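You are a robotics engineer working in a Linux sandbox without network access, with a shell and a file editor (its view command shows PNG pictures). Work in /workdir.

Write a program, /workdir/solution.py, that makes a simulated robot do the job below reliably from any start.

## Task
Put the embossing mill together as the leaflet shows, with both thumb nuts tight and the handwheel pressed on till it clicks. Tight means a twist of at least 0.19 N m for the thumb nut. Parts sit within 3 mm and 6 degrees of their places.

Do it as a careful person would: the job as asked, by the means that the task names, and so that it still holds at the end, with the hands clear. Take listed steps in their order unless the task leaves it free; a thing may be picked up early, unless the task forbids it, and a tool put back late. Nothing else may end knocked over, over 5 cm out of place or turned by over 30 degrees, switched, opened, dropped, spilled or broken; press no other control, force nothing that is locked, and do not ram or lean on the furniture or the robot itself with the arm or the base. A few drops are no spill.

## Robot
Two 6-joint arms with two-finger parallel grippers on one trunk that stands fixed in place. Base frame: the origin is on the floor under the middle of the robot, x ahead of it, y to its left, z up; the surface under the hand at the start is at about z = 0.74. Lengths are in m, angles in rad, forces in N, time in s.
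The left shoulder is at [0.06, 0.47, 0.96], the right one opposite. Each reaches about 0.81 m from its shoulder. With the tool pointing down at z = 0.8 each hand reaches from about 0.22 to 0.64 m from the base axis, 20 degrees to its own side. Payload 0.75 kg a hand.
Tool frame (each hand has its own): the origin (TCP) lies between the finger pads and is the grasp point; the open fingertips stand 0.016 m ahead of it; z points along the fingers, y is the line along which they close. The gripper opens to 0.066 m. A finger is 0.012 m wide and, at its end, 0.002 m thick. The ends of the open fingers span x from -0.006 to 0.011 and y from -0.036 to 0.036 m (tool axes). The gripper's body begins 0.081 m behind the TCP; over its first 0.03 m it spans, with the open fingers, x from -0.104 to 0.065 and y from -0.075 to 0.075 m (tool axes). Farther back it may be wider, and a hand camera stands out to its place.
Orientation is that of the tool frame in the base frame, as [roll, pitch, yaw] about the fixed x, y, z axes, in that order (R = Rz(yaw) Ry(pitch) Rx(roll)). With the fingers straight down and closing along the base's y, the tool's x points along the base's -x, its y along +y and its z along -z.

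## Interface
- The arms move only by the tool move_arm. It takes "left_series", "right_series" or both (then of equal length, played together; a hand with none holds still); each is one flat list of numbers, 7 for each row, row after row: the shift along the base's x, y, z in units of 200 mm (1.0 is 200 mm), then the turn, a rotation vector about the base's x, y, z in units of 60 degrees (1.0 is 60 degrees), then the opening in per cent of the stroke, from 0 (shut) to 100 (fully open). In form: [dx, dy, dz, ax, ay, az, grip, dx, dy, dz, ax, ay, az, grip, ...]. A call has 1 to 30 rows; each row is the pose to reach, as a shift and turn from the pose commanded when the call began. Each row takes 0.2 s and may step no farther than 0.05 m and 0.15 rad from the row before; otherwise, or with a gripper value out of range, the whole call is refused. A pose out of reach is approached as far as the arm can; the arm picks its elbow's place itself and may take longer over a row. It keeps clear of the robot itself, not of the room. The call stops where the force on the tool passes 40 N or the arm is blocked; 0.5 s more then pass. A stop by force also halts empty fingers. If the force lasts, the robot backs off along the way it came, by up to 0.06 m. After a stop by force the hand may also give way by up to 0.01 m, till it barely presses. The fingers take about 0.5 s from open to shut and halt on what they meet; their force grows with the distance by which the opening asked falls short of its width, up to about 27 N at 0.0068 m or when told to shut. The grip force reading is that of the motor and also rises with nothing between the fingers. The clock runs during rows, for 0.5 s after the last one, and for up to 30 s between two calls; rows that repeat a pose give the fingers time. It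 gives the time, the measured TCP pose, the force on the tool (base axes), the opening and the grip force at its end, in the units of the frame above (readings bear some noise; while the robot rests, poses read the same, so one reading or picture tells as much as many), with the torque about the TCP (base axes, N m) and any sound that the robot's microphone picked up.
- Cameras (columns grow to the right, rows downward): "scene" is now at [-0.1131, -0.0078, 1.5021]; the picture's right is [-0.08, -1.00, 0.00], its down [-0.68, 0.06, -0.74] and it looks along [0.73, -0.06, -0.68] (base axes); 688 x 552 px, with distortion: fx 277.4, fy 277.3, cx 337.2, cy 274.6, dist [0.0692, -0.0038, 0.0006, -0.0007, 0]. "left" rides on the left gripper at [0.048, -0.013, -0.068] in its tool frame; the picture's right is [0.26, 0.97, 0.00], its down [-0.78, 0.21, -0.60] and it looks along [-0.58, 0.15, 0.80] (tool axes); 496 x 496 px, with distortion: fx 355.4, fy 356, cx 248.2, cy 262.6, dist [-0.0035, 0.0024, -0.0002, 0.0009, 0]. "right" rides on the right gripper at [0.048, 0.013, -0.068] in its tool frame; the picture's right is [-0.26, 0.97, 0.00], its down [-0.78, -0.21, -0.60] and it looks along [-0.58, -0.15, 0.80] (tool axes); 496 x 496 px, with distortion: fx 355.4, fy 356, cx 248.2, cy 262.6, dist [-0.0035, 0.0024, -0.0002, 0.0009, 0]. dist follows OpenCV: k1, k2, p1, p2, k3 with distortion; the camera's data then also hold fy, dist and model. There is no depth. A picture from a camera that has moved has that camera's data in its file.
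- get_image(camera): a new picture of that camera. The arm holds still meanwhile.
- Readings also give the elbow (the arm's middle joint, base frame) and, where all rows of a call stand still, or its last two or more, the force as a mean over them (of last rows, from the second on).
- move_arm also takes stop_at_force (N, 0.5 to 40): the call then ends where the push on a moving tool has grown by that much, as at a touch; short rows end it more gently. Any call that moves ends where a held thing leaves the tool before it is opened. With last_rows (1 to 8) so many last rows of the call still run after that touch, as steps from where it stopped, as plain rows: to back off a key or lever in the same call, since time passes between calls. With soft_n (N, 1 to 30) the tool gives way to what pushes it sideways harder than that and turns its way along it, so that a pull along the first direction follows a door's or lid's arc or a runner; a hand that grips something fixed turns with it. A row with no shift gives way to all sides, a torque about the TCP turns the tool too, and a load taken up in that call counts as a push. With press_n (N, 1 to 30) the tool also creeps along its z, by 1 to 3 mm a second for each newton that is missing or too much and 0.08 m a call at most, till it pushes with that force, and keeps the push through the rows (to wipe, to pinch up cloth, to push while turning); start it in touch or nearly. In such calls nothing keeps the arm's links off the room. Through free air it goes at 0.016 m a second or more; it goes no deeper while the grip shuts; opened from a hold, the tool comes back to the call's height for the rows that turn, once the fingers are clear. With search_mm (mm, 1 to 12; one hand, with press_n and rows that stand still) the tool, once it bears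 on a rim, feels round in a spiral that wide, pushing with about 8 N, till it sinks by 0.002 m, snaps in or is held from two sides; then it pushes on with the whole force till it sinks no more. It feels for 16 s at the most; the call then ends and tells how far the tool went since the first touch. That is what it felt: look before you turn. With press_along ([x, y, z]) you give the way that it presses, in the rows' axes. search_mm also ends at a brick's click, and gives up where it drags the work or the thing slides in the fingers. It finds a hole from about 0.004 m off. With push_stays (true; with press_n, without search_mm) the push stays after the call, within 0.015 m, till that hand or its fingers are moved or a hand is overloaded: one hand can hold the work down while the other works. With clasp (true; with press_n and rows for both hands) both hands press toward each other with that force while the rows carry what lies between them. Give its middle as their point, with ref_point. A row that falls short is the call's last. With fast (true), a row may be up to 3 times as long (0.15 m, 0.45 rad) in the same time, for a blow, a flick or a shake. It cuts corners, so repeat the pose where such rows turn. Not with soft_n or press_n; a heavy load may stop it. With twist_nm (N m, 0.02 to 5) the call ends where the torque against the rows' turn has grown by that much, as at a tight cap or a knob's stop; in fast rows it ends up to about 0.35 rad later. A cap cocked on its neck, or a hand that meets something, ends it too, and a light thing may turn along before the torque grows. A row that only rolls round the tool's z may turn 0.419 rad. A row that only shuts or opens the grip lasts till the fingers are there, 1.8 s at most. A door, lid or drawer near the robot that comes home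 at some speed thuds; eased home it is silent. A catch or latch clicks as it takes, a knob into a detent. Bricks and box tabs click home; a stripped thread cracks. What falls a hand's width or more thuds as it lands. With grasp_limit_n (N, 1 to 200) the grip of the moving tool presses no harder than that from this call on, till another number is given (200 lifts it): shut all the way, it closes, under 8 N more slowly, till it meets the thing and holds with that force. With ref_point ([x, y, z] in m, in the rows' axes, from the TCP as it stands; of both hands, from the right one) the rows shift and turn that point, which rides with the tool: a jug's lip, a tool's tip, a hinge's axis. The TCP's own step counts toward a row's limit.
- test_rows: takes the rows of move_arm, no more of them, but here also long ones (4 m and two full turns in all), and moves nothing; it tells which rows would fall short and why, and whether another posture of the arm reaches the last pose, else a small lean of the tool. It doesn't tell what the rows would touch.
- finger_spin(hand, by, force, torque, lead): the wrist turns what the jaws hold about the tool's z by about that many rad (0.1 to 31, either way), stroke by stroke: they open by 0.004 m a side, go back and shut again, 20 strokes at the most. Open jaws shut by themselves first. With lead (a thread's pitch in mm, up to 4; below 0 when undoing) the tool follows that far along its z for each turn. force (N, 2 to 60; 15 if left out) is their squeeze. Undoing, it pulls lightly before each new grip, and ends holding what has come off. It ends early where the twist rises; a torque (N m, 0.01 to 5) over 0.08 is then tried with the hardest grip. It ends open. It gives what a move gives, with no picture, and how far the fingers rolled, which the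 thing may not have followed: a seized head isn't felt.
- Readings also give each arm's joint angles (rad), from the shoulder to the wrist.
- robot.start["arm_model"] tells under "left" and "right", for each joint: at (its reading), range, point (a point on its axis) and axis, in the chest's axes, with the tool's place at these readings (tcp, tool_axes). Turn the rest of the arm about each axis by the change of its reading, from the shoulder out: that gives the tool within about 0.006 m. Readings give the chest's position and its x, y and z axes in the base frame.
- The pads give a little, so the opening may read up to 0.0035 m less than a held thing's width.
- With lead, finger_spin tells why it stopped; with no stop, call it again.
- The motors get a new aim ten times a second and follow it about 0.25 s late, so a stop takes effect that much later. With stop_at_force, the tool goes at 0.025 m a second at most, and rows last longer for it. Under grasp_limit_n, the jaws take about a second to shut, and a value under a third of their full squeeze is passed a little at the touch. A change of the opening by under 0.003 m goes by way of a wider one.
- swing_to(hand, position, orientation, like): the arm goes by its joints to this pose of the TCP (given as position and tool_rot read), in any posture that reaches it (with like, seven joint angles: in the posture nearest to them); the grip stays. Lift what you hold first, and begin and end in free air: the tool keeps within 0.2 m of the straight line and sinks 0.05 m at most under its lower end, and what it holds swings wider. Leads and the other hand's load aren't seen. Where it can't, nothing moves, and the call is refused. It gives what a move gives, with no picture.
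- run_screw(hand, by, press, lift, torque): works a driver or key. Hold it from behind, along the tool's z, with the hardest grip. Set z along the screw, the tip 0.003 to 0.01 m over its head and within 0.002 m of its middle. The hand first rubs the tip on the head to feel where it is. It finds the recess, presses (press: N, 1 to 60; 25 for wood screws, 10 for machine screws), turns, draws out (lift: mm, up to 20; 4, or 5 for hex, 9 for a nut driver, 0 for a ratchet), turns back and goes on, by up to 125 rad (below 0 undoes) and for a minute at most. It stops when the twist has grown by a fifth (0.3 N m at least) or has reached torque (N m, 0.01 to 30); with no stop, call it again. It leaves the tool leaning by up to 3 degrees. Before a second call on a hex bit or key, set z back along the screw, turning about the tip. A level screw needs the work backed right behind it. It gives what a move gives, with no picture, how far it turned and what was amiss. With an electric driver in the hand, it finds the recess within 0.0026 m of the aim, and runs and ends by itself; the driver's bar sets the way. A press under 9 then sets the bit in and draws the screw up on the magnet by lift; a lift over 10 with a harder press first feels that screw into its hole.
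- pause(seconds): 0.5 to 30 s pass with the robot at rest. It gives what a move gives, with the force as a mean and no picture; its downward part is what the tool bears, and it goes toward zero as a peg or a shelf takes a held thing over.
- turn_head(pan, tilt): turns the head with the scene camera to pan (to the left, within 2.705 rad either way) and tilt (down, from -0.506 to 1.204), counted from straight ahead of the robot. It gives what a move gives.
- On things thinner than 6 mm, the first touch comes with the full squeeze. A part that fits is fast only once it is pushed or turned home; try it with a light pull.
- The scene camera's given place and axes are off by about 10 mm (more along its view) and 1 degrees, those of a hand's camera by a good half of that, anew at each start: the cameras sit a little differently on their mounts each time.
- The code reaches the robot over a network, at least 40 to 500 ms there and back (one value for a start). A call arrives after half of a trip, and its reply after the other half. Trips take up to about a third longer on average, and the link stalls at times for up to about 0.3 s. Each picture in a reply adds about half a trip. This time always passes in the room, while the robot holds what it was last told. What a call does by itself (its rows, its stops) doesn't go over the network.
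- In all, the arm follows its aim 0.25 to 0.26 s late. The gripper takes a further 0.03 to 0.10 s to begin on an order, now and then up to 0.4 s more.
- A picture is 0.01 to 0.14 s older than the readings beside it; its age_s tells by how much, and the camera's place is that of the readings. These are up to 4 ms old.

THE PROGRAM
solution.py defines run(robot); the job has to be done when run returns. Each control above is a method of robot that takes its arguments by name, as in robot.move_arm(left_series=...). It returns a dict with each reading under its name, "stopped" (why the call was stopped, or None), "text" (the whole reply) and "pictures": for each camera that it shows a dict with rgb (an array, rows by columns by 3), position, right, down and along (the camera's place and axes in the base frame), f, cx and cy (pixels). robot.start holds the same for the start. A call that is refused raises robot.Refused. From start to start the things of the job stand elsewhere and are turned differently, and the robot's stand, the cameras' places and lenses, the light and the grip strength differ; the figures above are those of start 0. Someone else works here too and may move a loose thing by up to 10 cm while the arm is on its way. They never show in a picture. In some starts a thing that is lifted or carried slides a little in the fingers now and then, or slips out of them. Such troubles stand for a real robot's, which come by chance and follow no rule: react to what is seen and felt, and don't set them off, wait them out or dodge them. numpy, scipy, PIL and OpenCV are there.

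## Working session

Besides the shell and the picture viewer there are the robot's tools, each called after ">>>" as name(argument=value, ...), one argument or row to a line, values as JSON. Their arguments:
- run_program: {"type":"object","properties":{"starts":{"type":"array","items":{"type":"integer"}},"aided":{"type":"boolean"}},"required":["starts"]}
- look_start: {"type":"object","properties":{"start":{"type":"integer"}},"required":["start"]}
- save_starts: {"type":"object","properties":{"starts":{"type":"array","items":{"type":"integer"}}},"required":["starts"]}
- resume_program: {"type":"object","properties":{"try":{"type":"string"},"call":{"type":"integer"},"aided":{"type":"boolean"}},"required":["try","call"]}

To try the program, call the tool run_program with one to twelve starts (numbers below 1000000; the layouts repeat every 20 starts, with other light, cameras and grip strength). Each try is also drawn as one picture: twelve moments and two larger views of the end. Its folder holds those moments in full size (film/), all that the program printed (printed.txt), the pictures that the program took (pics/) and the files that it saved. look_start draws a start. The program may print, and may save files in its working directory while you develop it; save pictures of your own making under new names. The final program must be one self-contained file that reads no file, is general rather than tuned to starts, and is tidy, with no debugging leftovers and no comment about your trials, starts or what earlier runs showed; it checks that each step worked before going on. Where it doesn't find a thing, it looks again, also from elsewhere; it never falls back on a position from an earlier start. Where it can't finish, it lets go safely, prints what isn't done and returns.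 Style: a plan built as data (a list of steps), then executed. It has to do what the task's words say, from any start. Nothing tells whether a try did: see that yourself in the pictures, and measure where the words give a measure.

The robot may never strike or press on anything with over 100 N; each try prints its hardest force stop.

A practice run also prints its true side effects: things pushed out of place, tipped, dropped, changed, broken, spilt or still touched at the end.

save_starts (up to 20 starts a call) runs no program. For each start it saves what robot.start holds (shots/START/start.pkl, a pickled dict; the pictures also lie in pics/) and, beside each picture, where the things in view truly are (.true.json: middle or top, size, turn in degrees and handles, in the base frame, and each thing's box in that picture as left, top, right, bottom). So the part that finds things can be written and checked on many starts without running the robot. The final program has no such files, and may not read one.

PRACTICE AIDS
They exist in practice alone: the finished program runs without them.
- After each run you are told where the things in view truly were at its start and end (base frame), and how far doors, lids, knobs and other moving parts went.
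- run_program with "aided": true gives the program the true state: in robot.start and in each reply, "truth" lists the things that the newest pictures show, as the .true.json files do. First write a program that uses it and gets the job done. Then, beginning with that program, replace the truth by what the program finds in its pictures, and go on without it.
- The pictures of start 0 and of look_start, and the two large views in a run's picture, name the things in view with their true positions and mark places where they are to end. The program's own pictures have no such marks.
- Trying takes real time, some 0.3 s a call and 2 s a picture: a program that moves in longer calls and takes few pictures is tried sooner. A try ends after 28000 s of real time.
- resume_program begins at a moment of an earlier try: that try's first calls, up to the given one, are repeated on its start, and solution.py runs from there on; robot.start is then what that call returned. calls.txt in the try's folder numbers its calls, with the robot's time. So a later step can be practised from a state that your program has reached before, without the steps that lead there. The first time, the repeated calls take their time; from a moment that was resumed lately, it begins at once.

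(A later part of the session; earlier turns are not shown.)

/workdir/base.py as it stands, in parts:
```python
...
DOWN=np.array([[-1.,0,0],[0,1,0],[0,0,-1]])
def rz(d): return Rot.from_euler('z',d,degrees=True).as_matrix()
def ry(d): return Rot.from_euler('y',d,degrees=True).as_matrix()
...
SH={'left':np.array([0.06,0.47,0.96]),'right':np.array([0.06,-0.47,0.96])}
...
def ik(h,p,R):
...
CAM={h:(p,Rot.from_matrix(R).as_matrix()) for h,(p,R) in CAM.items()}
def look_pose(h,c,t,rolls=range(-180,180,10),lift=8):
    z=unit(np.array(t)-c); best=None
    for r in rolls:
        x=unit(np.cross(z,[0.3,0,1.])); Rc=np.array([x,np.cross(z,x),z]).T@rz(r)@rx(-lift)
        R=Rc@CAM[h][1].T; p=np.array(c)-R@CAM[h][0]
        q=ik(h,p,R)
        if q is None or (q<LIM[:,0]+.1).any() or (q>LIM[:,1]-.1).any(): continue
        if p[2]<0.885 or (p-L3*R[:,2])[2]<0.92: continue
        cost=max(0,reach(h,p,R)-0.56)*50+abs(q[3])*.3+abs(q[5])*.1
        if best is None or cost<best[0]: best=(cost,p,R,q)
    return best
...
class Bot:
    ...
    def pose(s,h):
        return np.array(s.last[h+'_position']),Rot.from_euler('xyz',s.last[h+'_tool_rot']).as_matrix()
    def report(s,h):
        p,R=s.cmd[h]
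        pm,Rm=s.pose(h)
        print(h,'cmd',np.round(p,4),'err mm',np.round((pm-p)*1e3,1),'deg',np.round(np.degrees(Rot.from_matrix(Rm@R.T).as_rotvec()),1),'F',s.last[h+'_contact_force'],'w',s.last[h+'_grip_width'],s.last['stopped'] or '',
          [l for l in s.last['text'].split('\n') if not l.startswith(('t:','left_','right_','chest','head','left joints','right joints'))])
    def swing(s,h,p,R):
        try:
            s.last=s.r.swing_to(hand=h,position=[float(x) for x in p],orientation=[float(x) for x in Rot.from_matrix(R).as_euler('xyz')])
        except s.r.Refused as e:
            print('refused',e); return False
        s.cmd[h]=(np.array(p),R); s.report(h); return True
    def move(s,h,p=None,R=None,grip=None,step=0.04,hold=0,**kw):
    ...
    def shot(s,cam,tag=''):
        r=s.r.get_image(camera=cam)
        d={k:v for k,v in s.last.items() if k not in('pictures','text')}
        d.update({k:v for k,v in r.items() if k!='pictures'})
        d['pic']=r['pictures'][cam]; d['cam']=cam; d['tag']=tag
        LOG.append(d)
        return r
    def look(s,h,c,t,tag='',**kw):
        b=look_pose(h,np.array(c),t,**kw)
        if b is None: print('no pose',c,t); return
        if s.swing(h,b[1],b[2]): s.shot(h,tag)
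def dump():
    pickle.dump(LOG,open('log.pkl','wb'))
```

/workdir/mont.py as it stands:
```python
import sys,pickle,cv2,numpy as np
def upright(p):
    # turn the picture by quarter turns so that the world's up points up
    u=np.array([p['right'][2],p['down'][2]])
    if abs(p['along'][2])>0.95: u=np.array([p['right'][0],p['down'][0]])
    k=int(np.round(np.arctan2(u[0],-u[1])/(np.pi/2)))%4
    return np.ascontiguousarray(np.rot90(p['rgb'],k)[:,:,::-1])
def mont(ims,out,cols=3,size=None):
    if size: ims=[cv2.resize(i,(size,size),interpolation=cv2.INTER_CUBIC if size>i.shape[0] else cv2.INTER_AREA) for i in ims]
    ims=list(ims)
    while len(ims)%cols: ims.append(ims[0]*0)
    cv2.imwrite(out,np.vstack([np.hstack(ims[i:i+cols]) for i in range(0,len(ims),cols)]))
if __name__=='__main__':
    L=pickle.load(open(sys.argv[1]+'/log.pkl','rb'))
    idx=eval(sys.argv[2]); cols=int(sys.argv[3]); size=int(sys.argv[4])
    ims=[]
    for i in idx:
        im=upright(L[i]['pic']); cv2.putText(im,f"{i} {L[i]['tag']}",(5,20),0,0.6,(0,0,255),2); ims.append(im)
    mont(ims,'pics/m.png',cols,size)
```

View /workdir/pics/m.png

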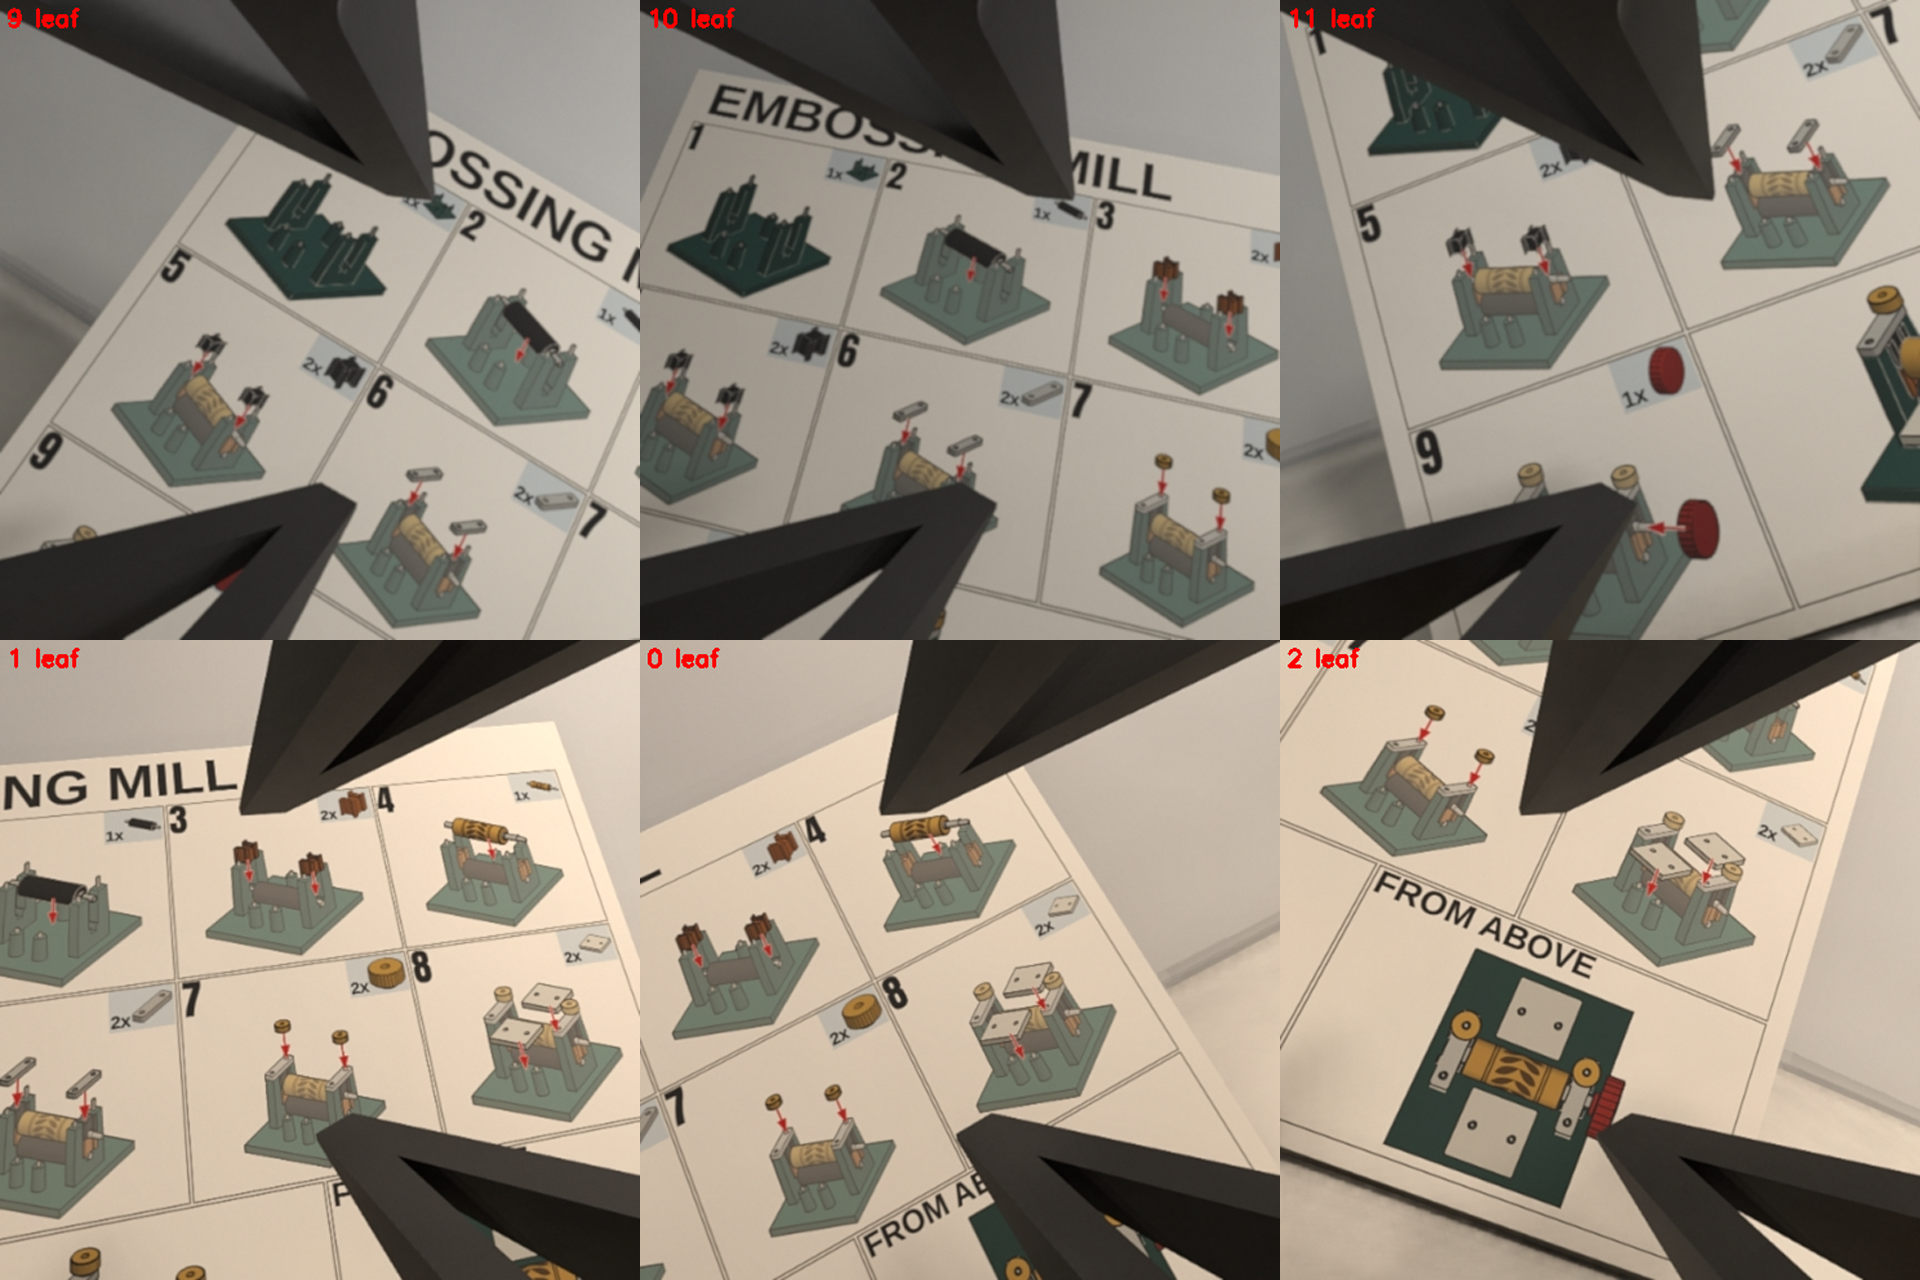

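```bash
cd /workdir; python3 mont.py runs/004_start0 "[3,4,5,6,7,8]" 3 640
```

```text
(no output)
```

View /workdir/pics/m.png

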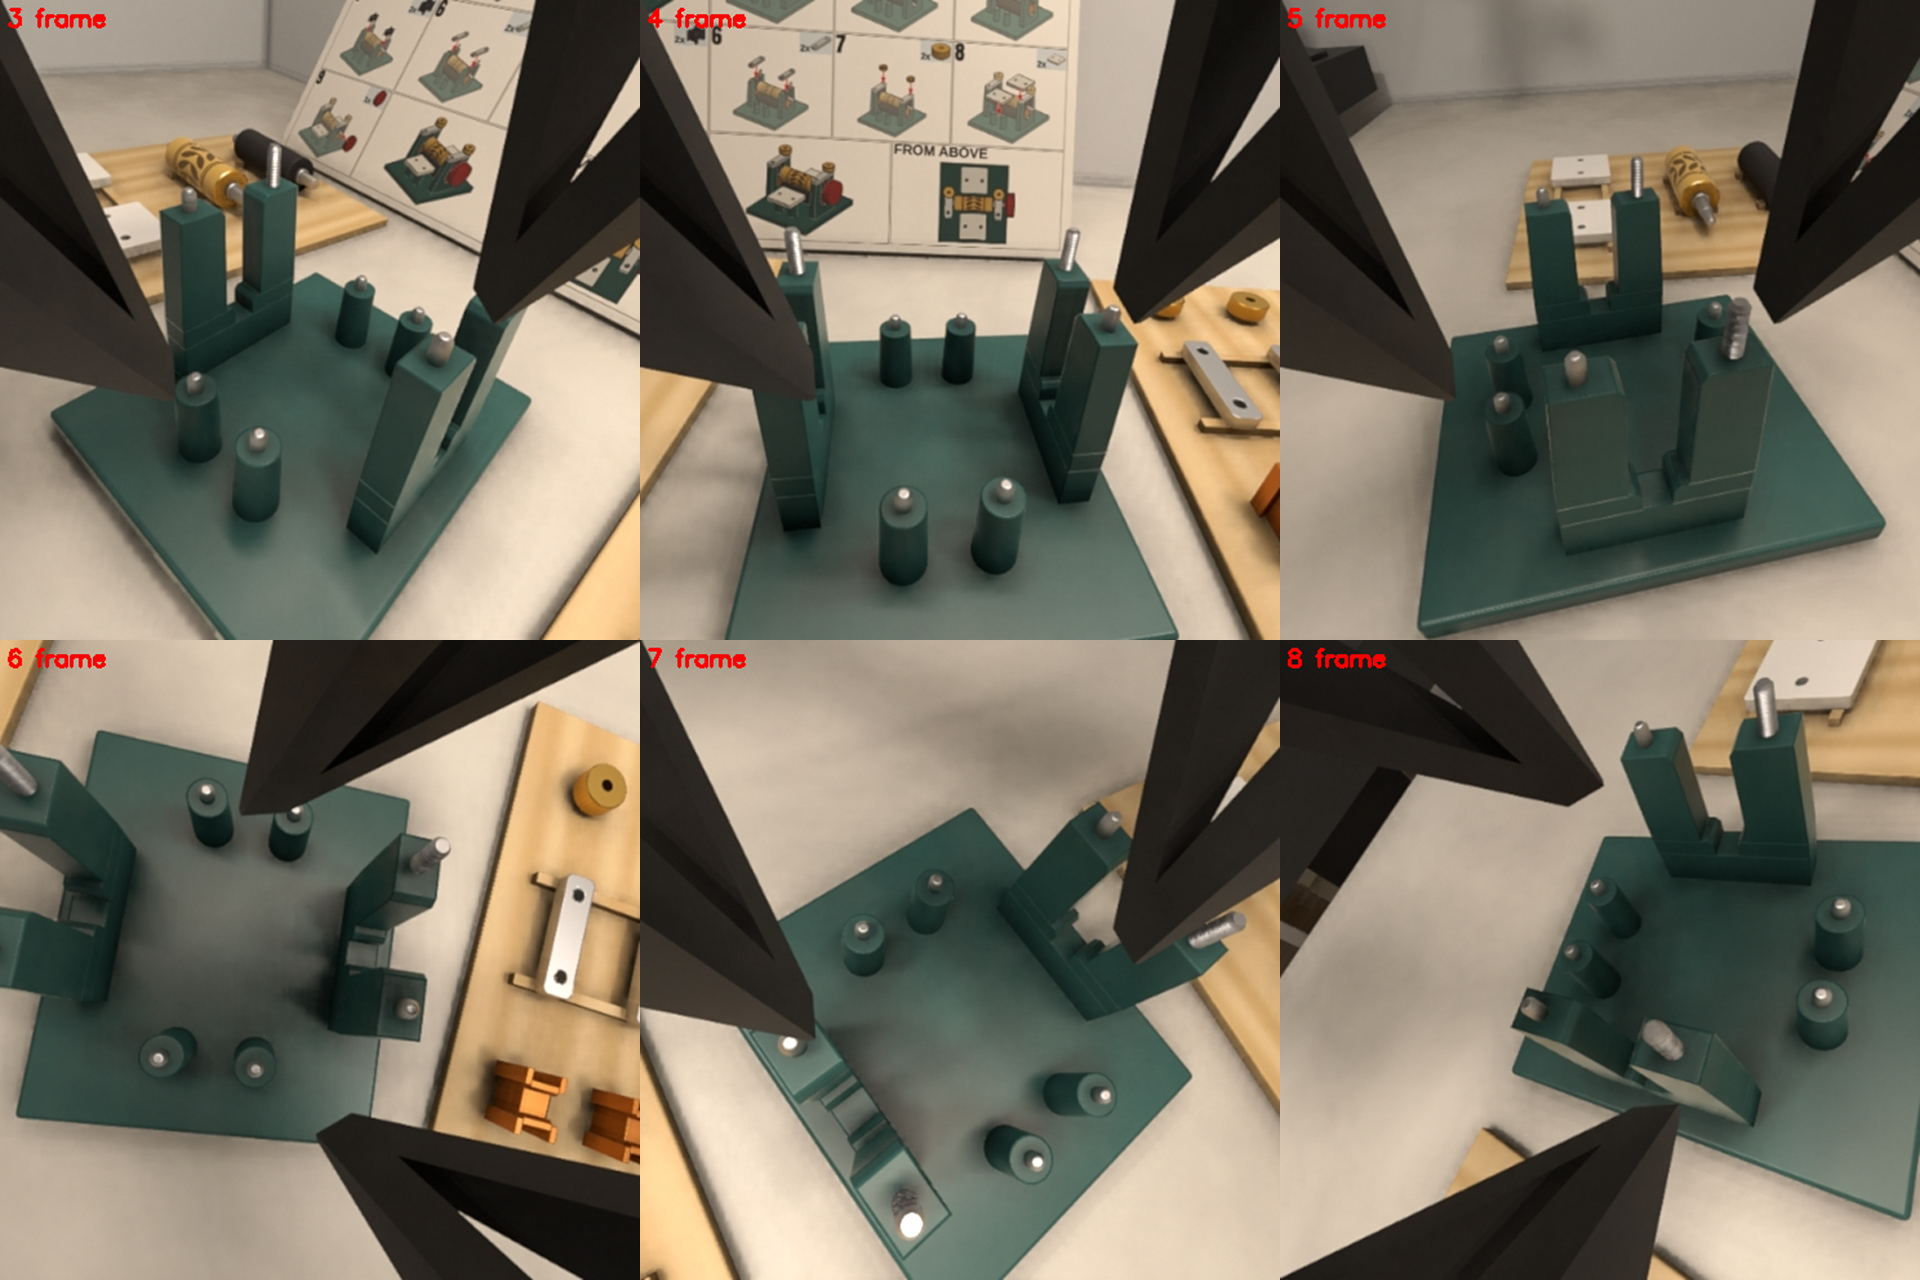

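```bash
cd /workdir; cat >> base.py <<'E'
def fk(h,q):
    s=1 if h=='right' else -1
    d=np.degrees(q)
    R0=rz(s*d[0]);R1=R0@ry(d[1]);R2=R1@ry(d[2]);R=R2@rz(s*d[3])@ry(d[4])@rz(s*d[5])
    return SH[h]+R1@[0.0596,0,0.3]+R2@[0,0,L2]+R@[0,0,L3],R
E
sed -i 's/def look_pose(h,c,t,rolls=range(-180,180,10),lift=8):/def look_pose(h,c,t,rolls=range(-180,180,10),lift=8,zmin=0.885):/; s/if p\[2\]<0.885 or/if p[2]<zmin or/' base.py
cat > ex1.py <<'E'
def run(robot):
    b=Bot(robot)
    b.move('left',[0.36,0.30,1.05],DOWN)
    h='right'
    b.swing(h,[0.36,-0.06,0.90],DOWN)
    q0=ik(h,*b.cmd[h]); 
    rep=b.report; b.report=lambda h:None
    for k in [0,1,2,3,4,5,6,7,8,9,10,9,8,7,6,5,4,3,2,1,0,-1,-2,-3,-4,-4,-4,-3,-2,-1,0,1,2,3,4]:
        q=q0+k*0.004
        b.move(h,*fk(h,q))
        qm=ik(h,*b.pose(h))
        print(k,np.round((qm-q0)*1e3,1),np.round((qm-q)*1e3,1),b.last['right_contact_force'],b.last['t'])
    b.report=rep
    def views(h,name,T,vs,zmin):
        for az,el,d in vs:
            v=rz(az)@ry(-el)@np.array([1,0,0])
            b.look(h,np.array(T)+d*v,T,name,lift=8,zmin=zmin)
    views(h,'bear',(0.495,-0.282,0.762),((180,45,.14),(-135,45,.14),(-90,45,.15),(90,45,.15),(180,85,.14),(135,35,.15)),0.80)
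    views(h,'block',(0.495,-0.37,0.762),((-90,35,.16),(-135,60,.14)),0.80)
    views(h,'bar',(0.58,-0.26,0.76),((180,85,.15),(-135,50,.15)),0.82)
    views(h,'nut',(0.665,-0.26,0.76),((180,70,.15),(180,35,.17)),0.82)
    views(h,'wheel',(0.619,-0.381,0.774),((90,45,.16),(-90,35,.16),(180,45,.16),(180,85,.16)),0.83)
    b.swing('right',[0.36,-0.30,1.05],DOWN)
    h='left'
    views(h,'table',(0.509,0.226,0.76),((180,85,.16),(150,45,.16)),0.81)
    views(h,'roll',(0.64,0.165,0.764),((180,75,.22),(180,45,.2),(100,45,.2),(-120,50,.2)),0.83)
    dump()
E
cat base.py ex1.py > solution.py
```

```text
(no output)
```

>>> run_program(
  starts=[0],
  aided=true,
)

```text
start 0: the program ran to its end; ended at 87 s after 76 calls; force stops 0; side effects: none; picture: runs/005_start0/film.png
truly, at the start (base frame, m): mill frame middle [0.528, -0.072, 0.797], turned -82.0 degrees; rubber roller middle [0.676, 0.172, 0.764], turned -180.0 degrees; brass roller middle [0.606, 0.161, 0.764], turned -180.0 degrees; bronze bearing middle [0.495, -0.225, 0.762], turned -90.0 degrees; pressure block middle [0.495, -0.34, 0.76], turned -90.0 degrees; clamp bar middle [0.58, -0.23, 0.758], turned -90.0 degrees; feed table middle [0.509, 0.226, 0.758], turned -90.0 degrees; bronze bearing middle [0.495, -0.282, 0.762], turned -90.0 degrees; pressure block middle [0.495, -0.397, 0.76], turned -90.0 degrees; clamp bar middle [0.58, -0.285, 0.758], turned -90.0 degrees; feed table middle [0.509, 0.116, 0.758], turned -90.0 degrees; thumb nut middle [0.665, -0.232, 0.755], turned 90.0 degrees; thumb nut middle [0.665, -0.294, 0.755], turned 90.0 degrees; handwheel middle [0.619, -0.381, 0.774], turned 0.0 degrees; bearing board middle [0.58, -0.31, 0.749], turned -90.0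 degrees; roller board middle [0.584, 0.171, 0.747], turned -90.0 degrees
truly, at the end (base frame, m): mill frame middle [0.527, -0.072, 0.797], turned -82.0 degrees; rubber roller middle [0.676, 0.172, 0.764], turned -180.0 degrees; brass roller middle [0.606, 0.161, 0.764], turned -180.0 degrees; bronze bearing middle [0.496, -0.235, 0.762], turned -88.0 degrees; pressure block middle [0.501, -0.35, 0.76], turned -88.0 degrees; clamp bar middle [0.581, -0.237, 0.758], turned -88.0 degrees; feed table middle [0.509, 0.226, 0.758], turned -90.0 degrees; bronze bearing middle [0.498, -0.292, 0.762], turned -88.0 degrees; pressure block middle [0.521, -0.477, 0.755], turned -65.0 degrees; clamp bar middle [0.583, -0.292, 0.758], turned -88.0 degrees; feed table middle [0.509, 0.116, 0.758], turned -90.0 degrees; thumb nut middle [0.666, -0.235, 0.755], turned 92.0 degrees; thumb nut middle [0.669, -0.297, 0.755], turned 92.0 degrees; handwheel middle [0.626, -0.387, 0.774], turned 2.0 degrees; roller board middle [0.584, 0.171, 0.747], turned -90.0 degrees; leaflet middle [0.836, 0.033, 0.873], turned -87.0 degrees
5.8
4 [12.9 21.6 19.4 14.9 11.4 14.8] [-3.1  5.6  3.4 -1.1 -4.6 -1.2] [0.8, 0.2, 1.8] 36.7
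right cmd [ 0.4623 -0.2861  0.8091] err mm [ -4.1  -1.6 -13.1] deg [-0.9  1.9 -0.2] F [4.2, 1.8, -2.0] w 0.0663  []
right cmd [ 0.4702 -0.303   0.8094] err mm [ -8.7  -2.6 -13.9] deg [-0.6  2.1 -0.2] F [-2.0, -0.6, -2.2] w 0.0663  []
right cmd [ 0.5039 -0.3245  0.8135] err mm [-4.4 -1.3 -6.7] deg [-0.5  0.8 -0. ] F [-6.5, 0.1, 0.8] w 0.0663  []
right cmd [ 0.4989 -0.2422  0.8162] err mm [-3.9 -3.1 -7.7] deg [-0.3  1.2 -0.2] F [-8.4, -4.7, 0.6] w 0.0663  []
right cmd [ 0.501  -0.2824  0.8192] err mm [ -3.5  -1.5 -12.6] deg [-0.8  1.1  0. ] F [6.7, 2.8, -0.9] w 0.0663  []
right cmd [ 0.4654 -0.2389  0.8045] err mm [  5.6 -13.   -2.9] deg [ 0.1 -0.8 -3.1] F [3.3, -2.5, 3.1] w 0.0663  []
right cmd [ 0.5058 -0.4318  0.8071] err mm [-3.7 -0.9 -6.3] deg [-0.7  1.1 -0.1] F [-1.8, 0.2, 0.5] w 0.0663  []
right cmd [ 0.4816 -0.3831  0.8164] err mm [ -4.5  -0.6 -13. ] deg [-0.3  1.9 -0.3] F [6.0, 1.9, -2.3] w 0.0663  []
right cmd [ 0.5776 -0.2704  0.8265] err mm [-5.5 -0.7 -9. ] deg [-0.7  0.9  0.6] F [-7.6, -2.1, 0.9] w 0.0663  []
no pose [ 0.5118 -0.3282  0.8749] (0.58, -0.26, 0.76)
right cmd [ 0.6437 -0.2708  0.823 ] err mm [ -6.6  -1.4 -10.5] deg [-0.6  1.6  0.4] F [-8.1, -1.0, 1.8] w 0.0663  []
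no pose [ 0.5257 -0.26    0.8575] (0.665, -0.26, 0.76)
right cmd [ 0.6137 -0.3337  0.8349] err mm [ -8.7  -2.8 -25.3] deg [-0.7  2.9  0. ] F [-0.6, 0.2, -2.5] w 0.0663  []
no pose [ 0.619  -0.5121  0.8658] (0.619, -0.381, 0.774)
right cmd [ 0.5725 -0.3832  0.8356] err mm [ -4.9  -0.6 -18.3] deg [-0.4  2.  -0.2] F [6.5, 1.1, -2.8] w 0.0663  []
right cmd [ 0.6139 -0.3918  0.8503] err mm [-4.5 -1.1 -9.1] deg [-0.3  0.9  0.3] F [-9.1, 0.1, 0.7] w 0.0663  []
right cmd [ 0.36 -0.3   1.05] err mm [ 2.7  0.9 -7.9] deg [-0.1  1.  -0.5] F [4.5, 1.8, 1.0] w 0.0663  []
left cmd [0.5116 0.2318 0.837 ] err mm [-4.9  1.9 -6.5] deg [ 0.7  1.1 -0.3] F [-6.0, 3.7, 0.2] w 0.066  []
left cmd [0.469  0.2494 0.8218] err mm [ -4.2   3.1 -14.6] deg [0.8 1.9 0.4] F [4.9, -1.6, -1.6] w 0.066  []
left cmd [0.5964 0.1718 0.8936] err mm [-3.7  3.4 -9.7] deg [0.7 1.2 0.1] F [-4.9, 2.5, 0.9] w 0.066  []
left cmd [0.5648 0.1691 0.8535] err mm [-2.7  3.9 -9. ] deg [0.6 1.  0.2] F [-5.6, 3.2, -0.8] w 0.066  []
left cmd [0.6239 0.2383 0.8538] err mm [-4.6  0.5 -9.5] deg [0.4 1.  0. ] F [-3.8, 1.4, 0.7] w 0.066  []
left cmd [0.5947 0.1075 0.8553] err mm [-1.7  3.2 -9.8] deg [0.8 0.9 0.1] F [-5.9, 6.6, 1.0] w 0.066  []
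```

```bash
cd /workdir; sed -n 2,37p runs/005_start0/printed.txt | cut -c1-110; python3 mont.py runs/005_start0 "[0,1,2,3,4,6]" 3 640
```

```text
right cmd [ 0.36 -0.06  0.9 ] err mm [-5.  -3.3 -7.3] deg [-1.1  1.   0.4] F [-4.3, -5.8, -1.1] w 0.0663  []
0 [ 2.   6.4 13.7  2.5  3.5 -4.4] [ 2.   6.4 13.7  2.5  3.5 -4.4] [-3.1, -4.1, -0.6] 4.4
1 [ 2.8  9.6 15.4  3.2  1.3  5.4] [-1.2  5.6 11.4 -0.8 -2.7  1.4] [-0.9, -1.0, 1.2] 5.3
2 [ 5.4 13.8 14.2  6.9  2.2  6.9] [-2.6  5.8  6.2 -1.1 -5.8 -1.1] [-0.9, -0.8, 0.8] 6.3
3 [11.  14.9 19.7  8.7  5.3  9.9] [-1.   2.9  7.7 -3.3 -6.7 -2.1] [1.1, 1.2, 0.9] 7.2
4 [11.2 22.3 18.8 16.3 12.5  9.7] [-4.8  6.3  2.8  0.3 -3.5 -6.3] [1.1, 1.3, 1.1] 8.2
5 [16.  24.9 22.7 20.9 13.9 13. ] [-4.   4.9  2.7  0.9 -6.1 -7. ] [0.5, -0.3, 1.9] 9.2
6 [21.6 26.5 32.1 21.  17.2 18. ] [-2.4  2.5  8.1 -3.  -6.8 -6. ] [0.6, 0.4, 2.0] 10.1
7 [25.9 29.  35.1 26.5 19.2 29.4] [-2.1  1.   7.1 -1.5 -8.8  1.4] [0.6, 0.6, 2.0] 11.0
8 [29.2 37.  39.4 33.3 29.5 28.7] [-2.8  5.   7.4  1.3 -2.5 -3.3] [-0.7, -1.7, 0.6] 11.9
9 [33.9 39.7 43.  34.7 32.2 31.4] [-2.1  3.7  7.  -1.3 -3.8 -4.6] [2.2, 1.4, 2.7] 12.9
10 [40.  41.  48.  34.6 33.8 34.9] [-0.   1.   8.  -5.4 -6.2 -5.1] [1.3, 1.6, 1.3] 13.8
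9 [39.1 44.2 51.6 35.  35.6 35.4] [ 3.1  8.2 15.6 -1.  -0.4 -0.6] [-0.9, -2.6, 0.9] 14.7
8 [33.2 45.7 49.  35.6 35.1 31.4] [ 1.2 13.7 17.   3.6  3.1 -0.6] [-2.4, -4.6, -1.4] 15.6
7 [29.9 46.4 42.6 33.  29.9 29.5] [ 1.9 18.4 14.6  5.   1.9  1.5] [-3.3, -3.7, -0.6] 16.6
6 [24.4 45.8 36.1 27.4 25.  28.3] [ 0.4 21.8 12.1  3.4  1.   4.3] [-2.2, -3.4, -1.1] 17.5
5 [21.8 45.3 30.3 23.8 22.7 18.3] [ 1.8 25.3 10.3  3.8  2.7 -1.7] [-0.5, -0.4, -0.8] 18.4
4 [17.1 44.7 21.  19.5 22.6 17.4] [ 1.1 28.7  5.   3.5  6.6  1.4] [-0.2, -1.3, -1.6] 19.3
3 [13.4 44.5 21.  15.6 19.1 15.9] [ 1.4 32.5  9.   3.6  7.1  3.9] [-0.2, 0.8, -1.8] 20.2
2 [12.2 43.7 21.2  9.6 12.1 14.6] [ 4.2 35.7 13.2  1.6  4.1  6.6] [0.8, 1.0, -2.4] 21.1
1 [ 5.8 39.1 21.2  7.3  4.9  2.1] [ 1.8 35.1 17.2  3.3  0.9 -1.9] [0.9, 1.1, -1.8] 22.1
0 [ 1.3 38.7 10.6  5.5  6.1 -0.6] [ 1.3 38.7 10.6  5.5  6.1 -0.6] [-0.7, 0.3, -2.1] 23.1
-1 [-0.9 33.6  8.1  0.4  1.5 -3.1] [ 3.1 37.6 12.1  4.4  5.5  0.9] [0.4, 0.0, -2.8] 24.0
-2 [-3.1 24.6  2.8 -6.8 -6.7 -3. ] [ 4.9 32.6 10.8  1.2  1.3  5. ] [2.0, 3.7, -1.7] 24.9
-3 [-9.7 23.6  1.1 -9.8 -8.6 -6.5] [ 2.3 35.6 13.1  2.2  3.4  5.5] [1.0, 1.9, -2.8] 25.9
-4 [-14.1  21.6  -5.8 -10.8 -10.4 -17.9] [ 1.9 37.6 10.2  5.2  5.6 -1.9] [0.8, 1.3, -2.1] 26.8
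-4 [-14.2  21.7  -7.4 -10.8  -8.9 -17.9] [ 1.8 37.7  8.6  5.2  7.1 -1.9] [1.2, 1.7, -2.2] 27.7
-4 [-14.1  19.7  -5.3 -11.2 -11.8 -17.7] [ 1.9 35.7 10.7  4.8  4.2 -1.7] [0.0, 1.8, -1.8] 28.6
-3 [-14.3  21.2  -9.  -11.8 -13.8 -16.8] [-2.3 33.2  3.   0.2 -1.8 -4.8] [3.3, 4.2, -0.9] 29.7
-2 [-11.8  20.8  -8.6  -8.2  -9.9  -8. ] [-3.8 28.8 -0.6 -0.2 -1.9 -0. ] [3.2, 5.2, -0.9] 30.6
-1 [-5.3 20.2  1.4 -8.3 -5.7 -1.5] [-1.3 24.2  5.4 -4.3 -1.7  2.5] [0.8, -0.2, -0.4] 31.8
0 [-2.7 19.6  5.9 -0.3 -1.4 -1.2] [-2.7 19.6  5.9 -0.3 -1.4 -1.2] [0.3, 1.4, -0.7] 32.7
1 [ 1.4 19.6 14.1  3.2  2.8  0.8] [-2.6 15.6 10.1 -0.8 -1.2 -3.2] [0.3, 1.2, -1.0] 33.9
2 [ 6.1 20.6 12.8  5.9  9.8  2.5] [-1.9 12.6  4.8 -2.1  1.8 -5.5] [-2.1, -1.3, -0.1] 34.8
3 [ 9.9 21.2 13.3  8.9 10.4 12.7] [-2.1  9.2  1.3 -3.1 -1.6  0.7] [-0.9, -1.8, 0.8] 35.8
4 [12.9 21.6 19.4 14.9 11.4 14.8] [-3.1  5.6  3.4 -1.1 -4.6 -1.2] [0.8, 0.2, 1.8] 36.7
```

View /workdir/pics/m.png

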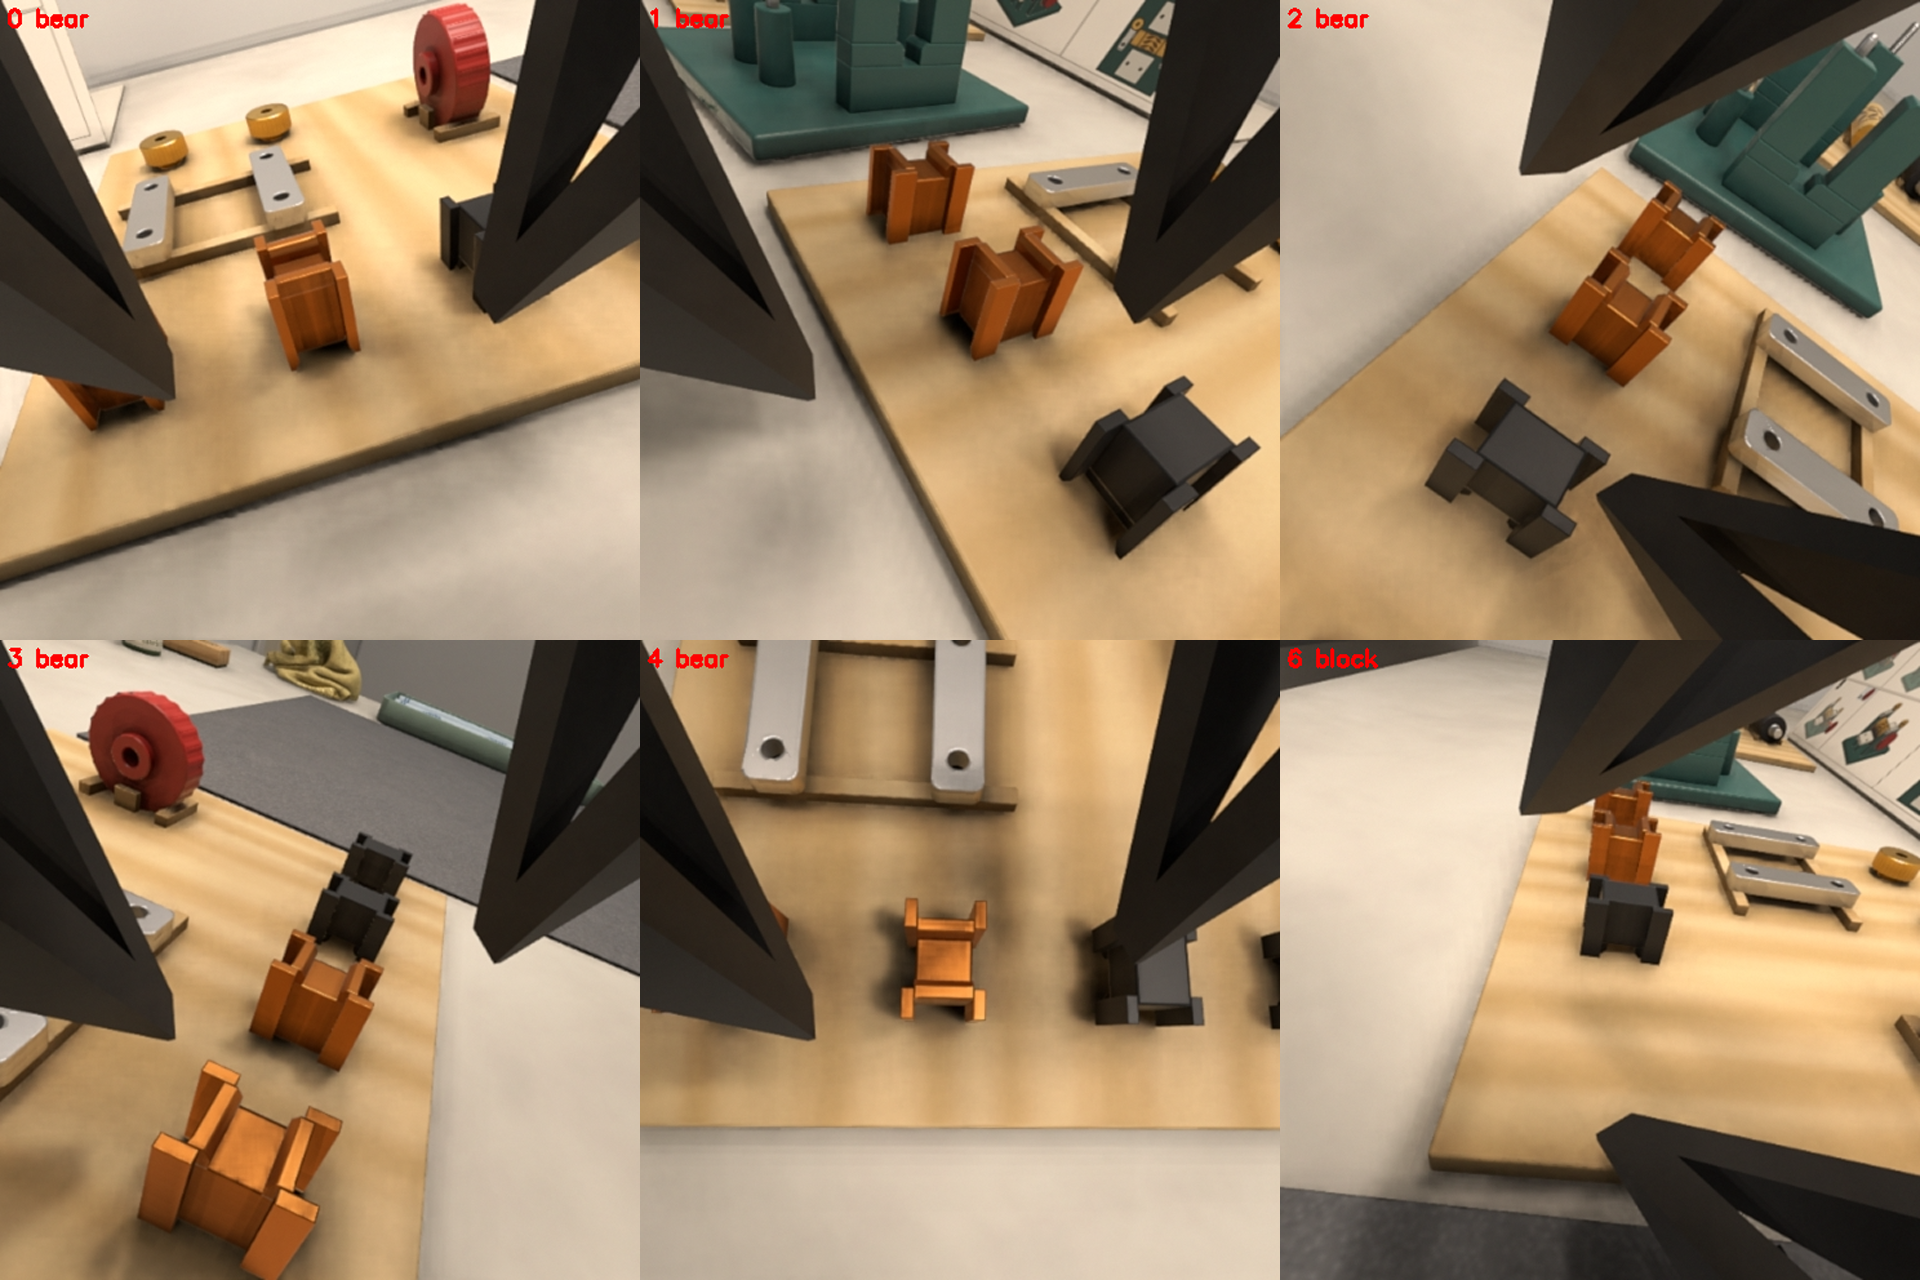

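```bash
cd /workdir; python3 mont.py runs/005_start0 "[8,9,10,11,13,14,15,16,17]" 3 600
```

```text
(no output)
```

View /workdir/pics/m.png

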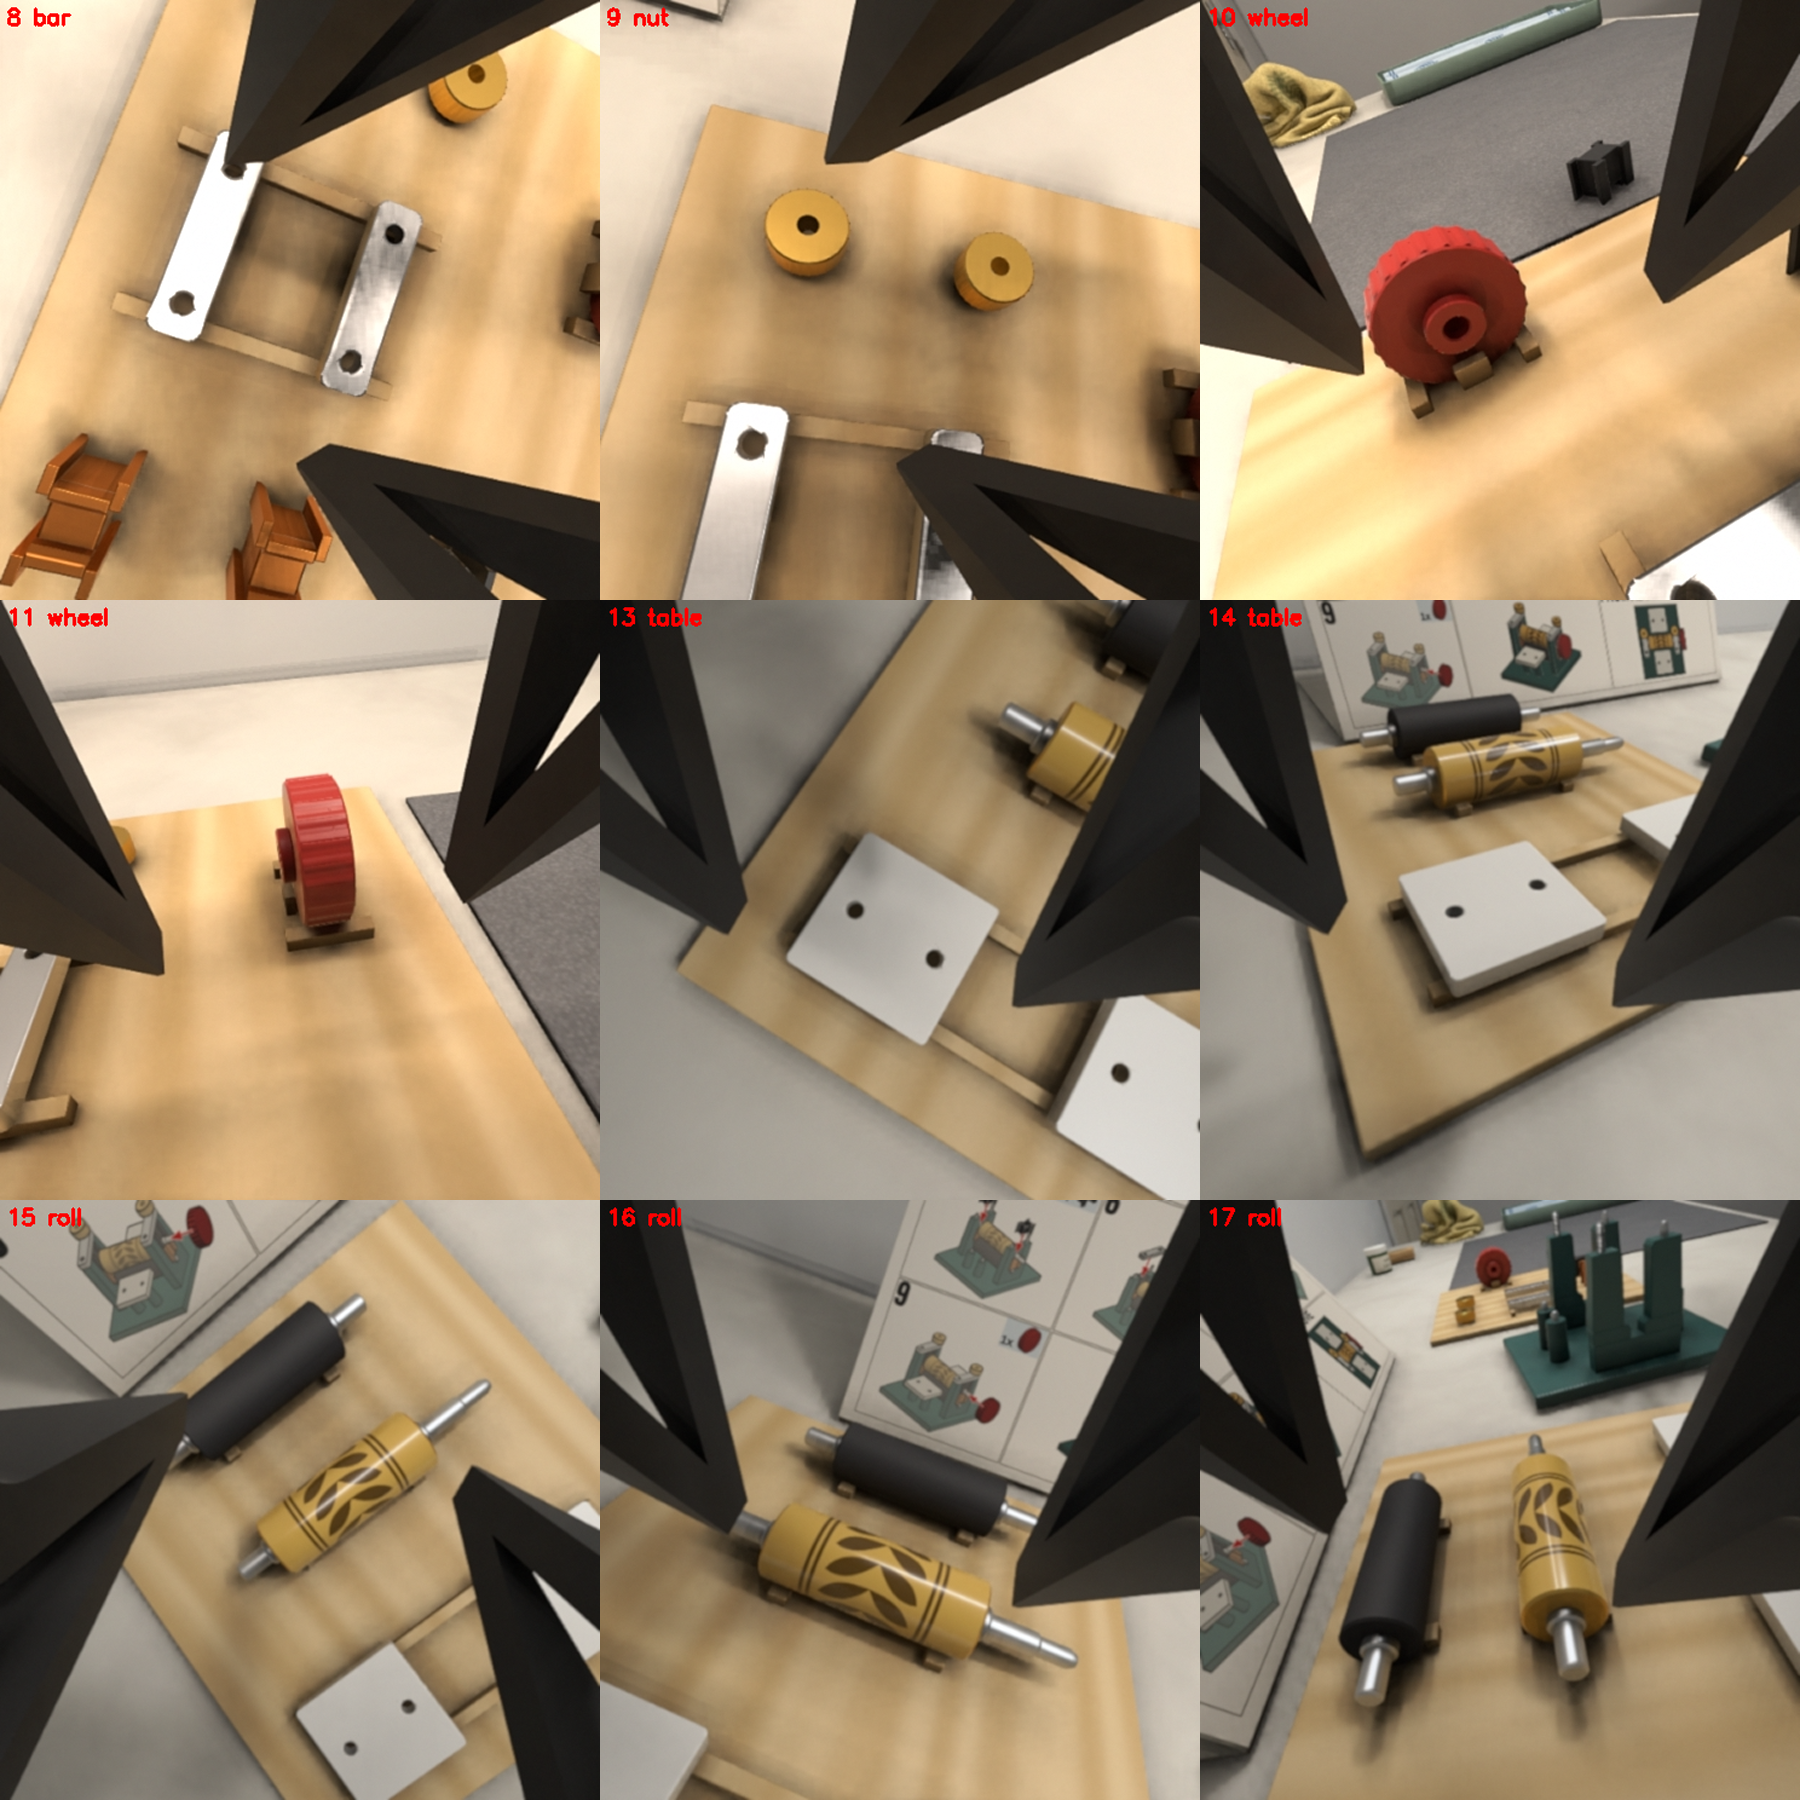

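```bash
cd /workdir; cat > ex1.py <<'E'
def run(robot):
    b=Bot(robot)
    b.move('left',[0.36,0.30,1.05],DOWN)
    for h in ('left','right'):
        b.move(h,[0.34,0.25 if h=='left' else -0.25,0.90],DOWN)
        b.move(h,[0.30,0.25 if h=='left' else -0.25,0.88],ry(15)@DOWN)
        for g in (100,75,50,25,0,100):
            b.move(h,grip=g); b.shot(h,f'f{g}')
        b.move(h,[0.34,0.25 if h=='left' else -0.25,0.95],DOWN)
    h='right'
    b.move(h,[0.46,-0.10,0.92],DOWN)
    P=np.array([0.46,-0.10,0.92])
    for i in range(4): b.move(h); b.shot(h,'same')
    for i in range(3): b.last=robot.pause(seconds=0.5); b.report(h); b.shot(h,'pause')
    for i in range(3): b.move(h,hold=5); b.shot(h,'hold')
    for k in (1,2,3,4,5,6,7,8,7,6,5,4,3,2,1,0):
        b.move(h,P+[0,0.0007*k,0]); b.shot(h,'y%d'%k)
    R=rz(8)@DOWN
    T=np.array([0.515,-0.130,0.87])
    def go(T):
        b.move(h,T+off[0],R)
        for i in range(2):
            off[0]=off[0]+(T-b.pose(h)[0])*0.8
            b.move(h,T+off[0],R)
    off=[np.array([0.003,0.002,0.008])]
    go(T); b.shot(h,'above')
    go(T-[0,0,0.045]); b.shot(h,'at')
    b.move(h,grip=0); b.shot(h,'grip')
    for i in range(4):
        b.move(h,b.cmd[h][0]+[0,0,0.015]); r=b.shot(h,'lift'); print([t for t in r['truth'] if 'frame' in t['name']] if isinstance(r['truth'],list) else r['truth'])
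    b.move(h,b.cmd[h][0]+[0,0,-0.055],step=0.01)
    b.move(h,b.cmd[h][0]+[-0.08,0.04,0],step=0.01); r=b.shot(h,'drag')
    b.move(h,b.cmd[h][0]+[-0.08,0.02,0],step=0.01); r=b.shot(h,'drag')
    b.move(h,grip=100)
    b.move(h,b.cmd[h][0]+[0,0,0.1]);b.shot(h,'end'); b.shot('scene')
    dump()
E
cat base.py ex1.py > solution.py
```

```text
(no output)
```

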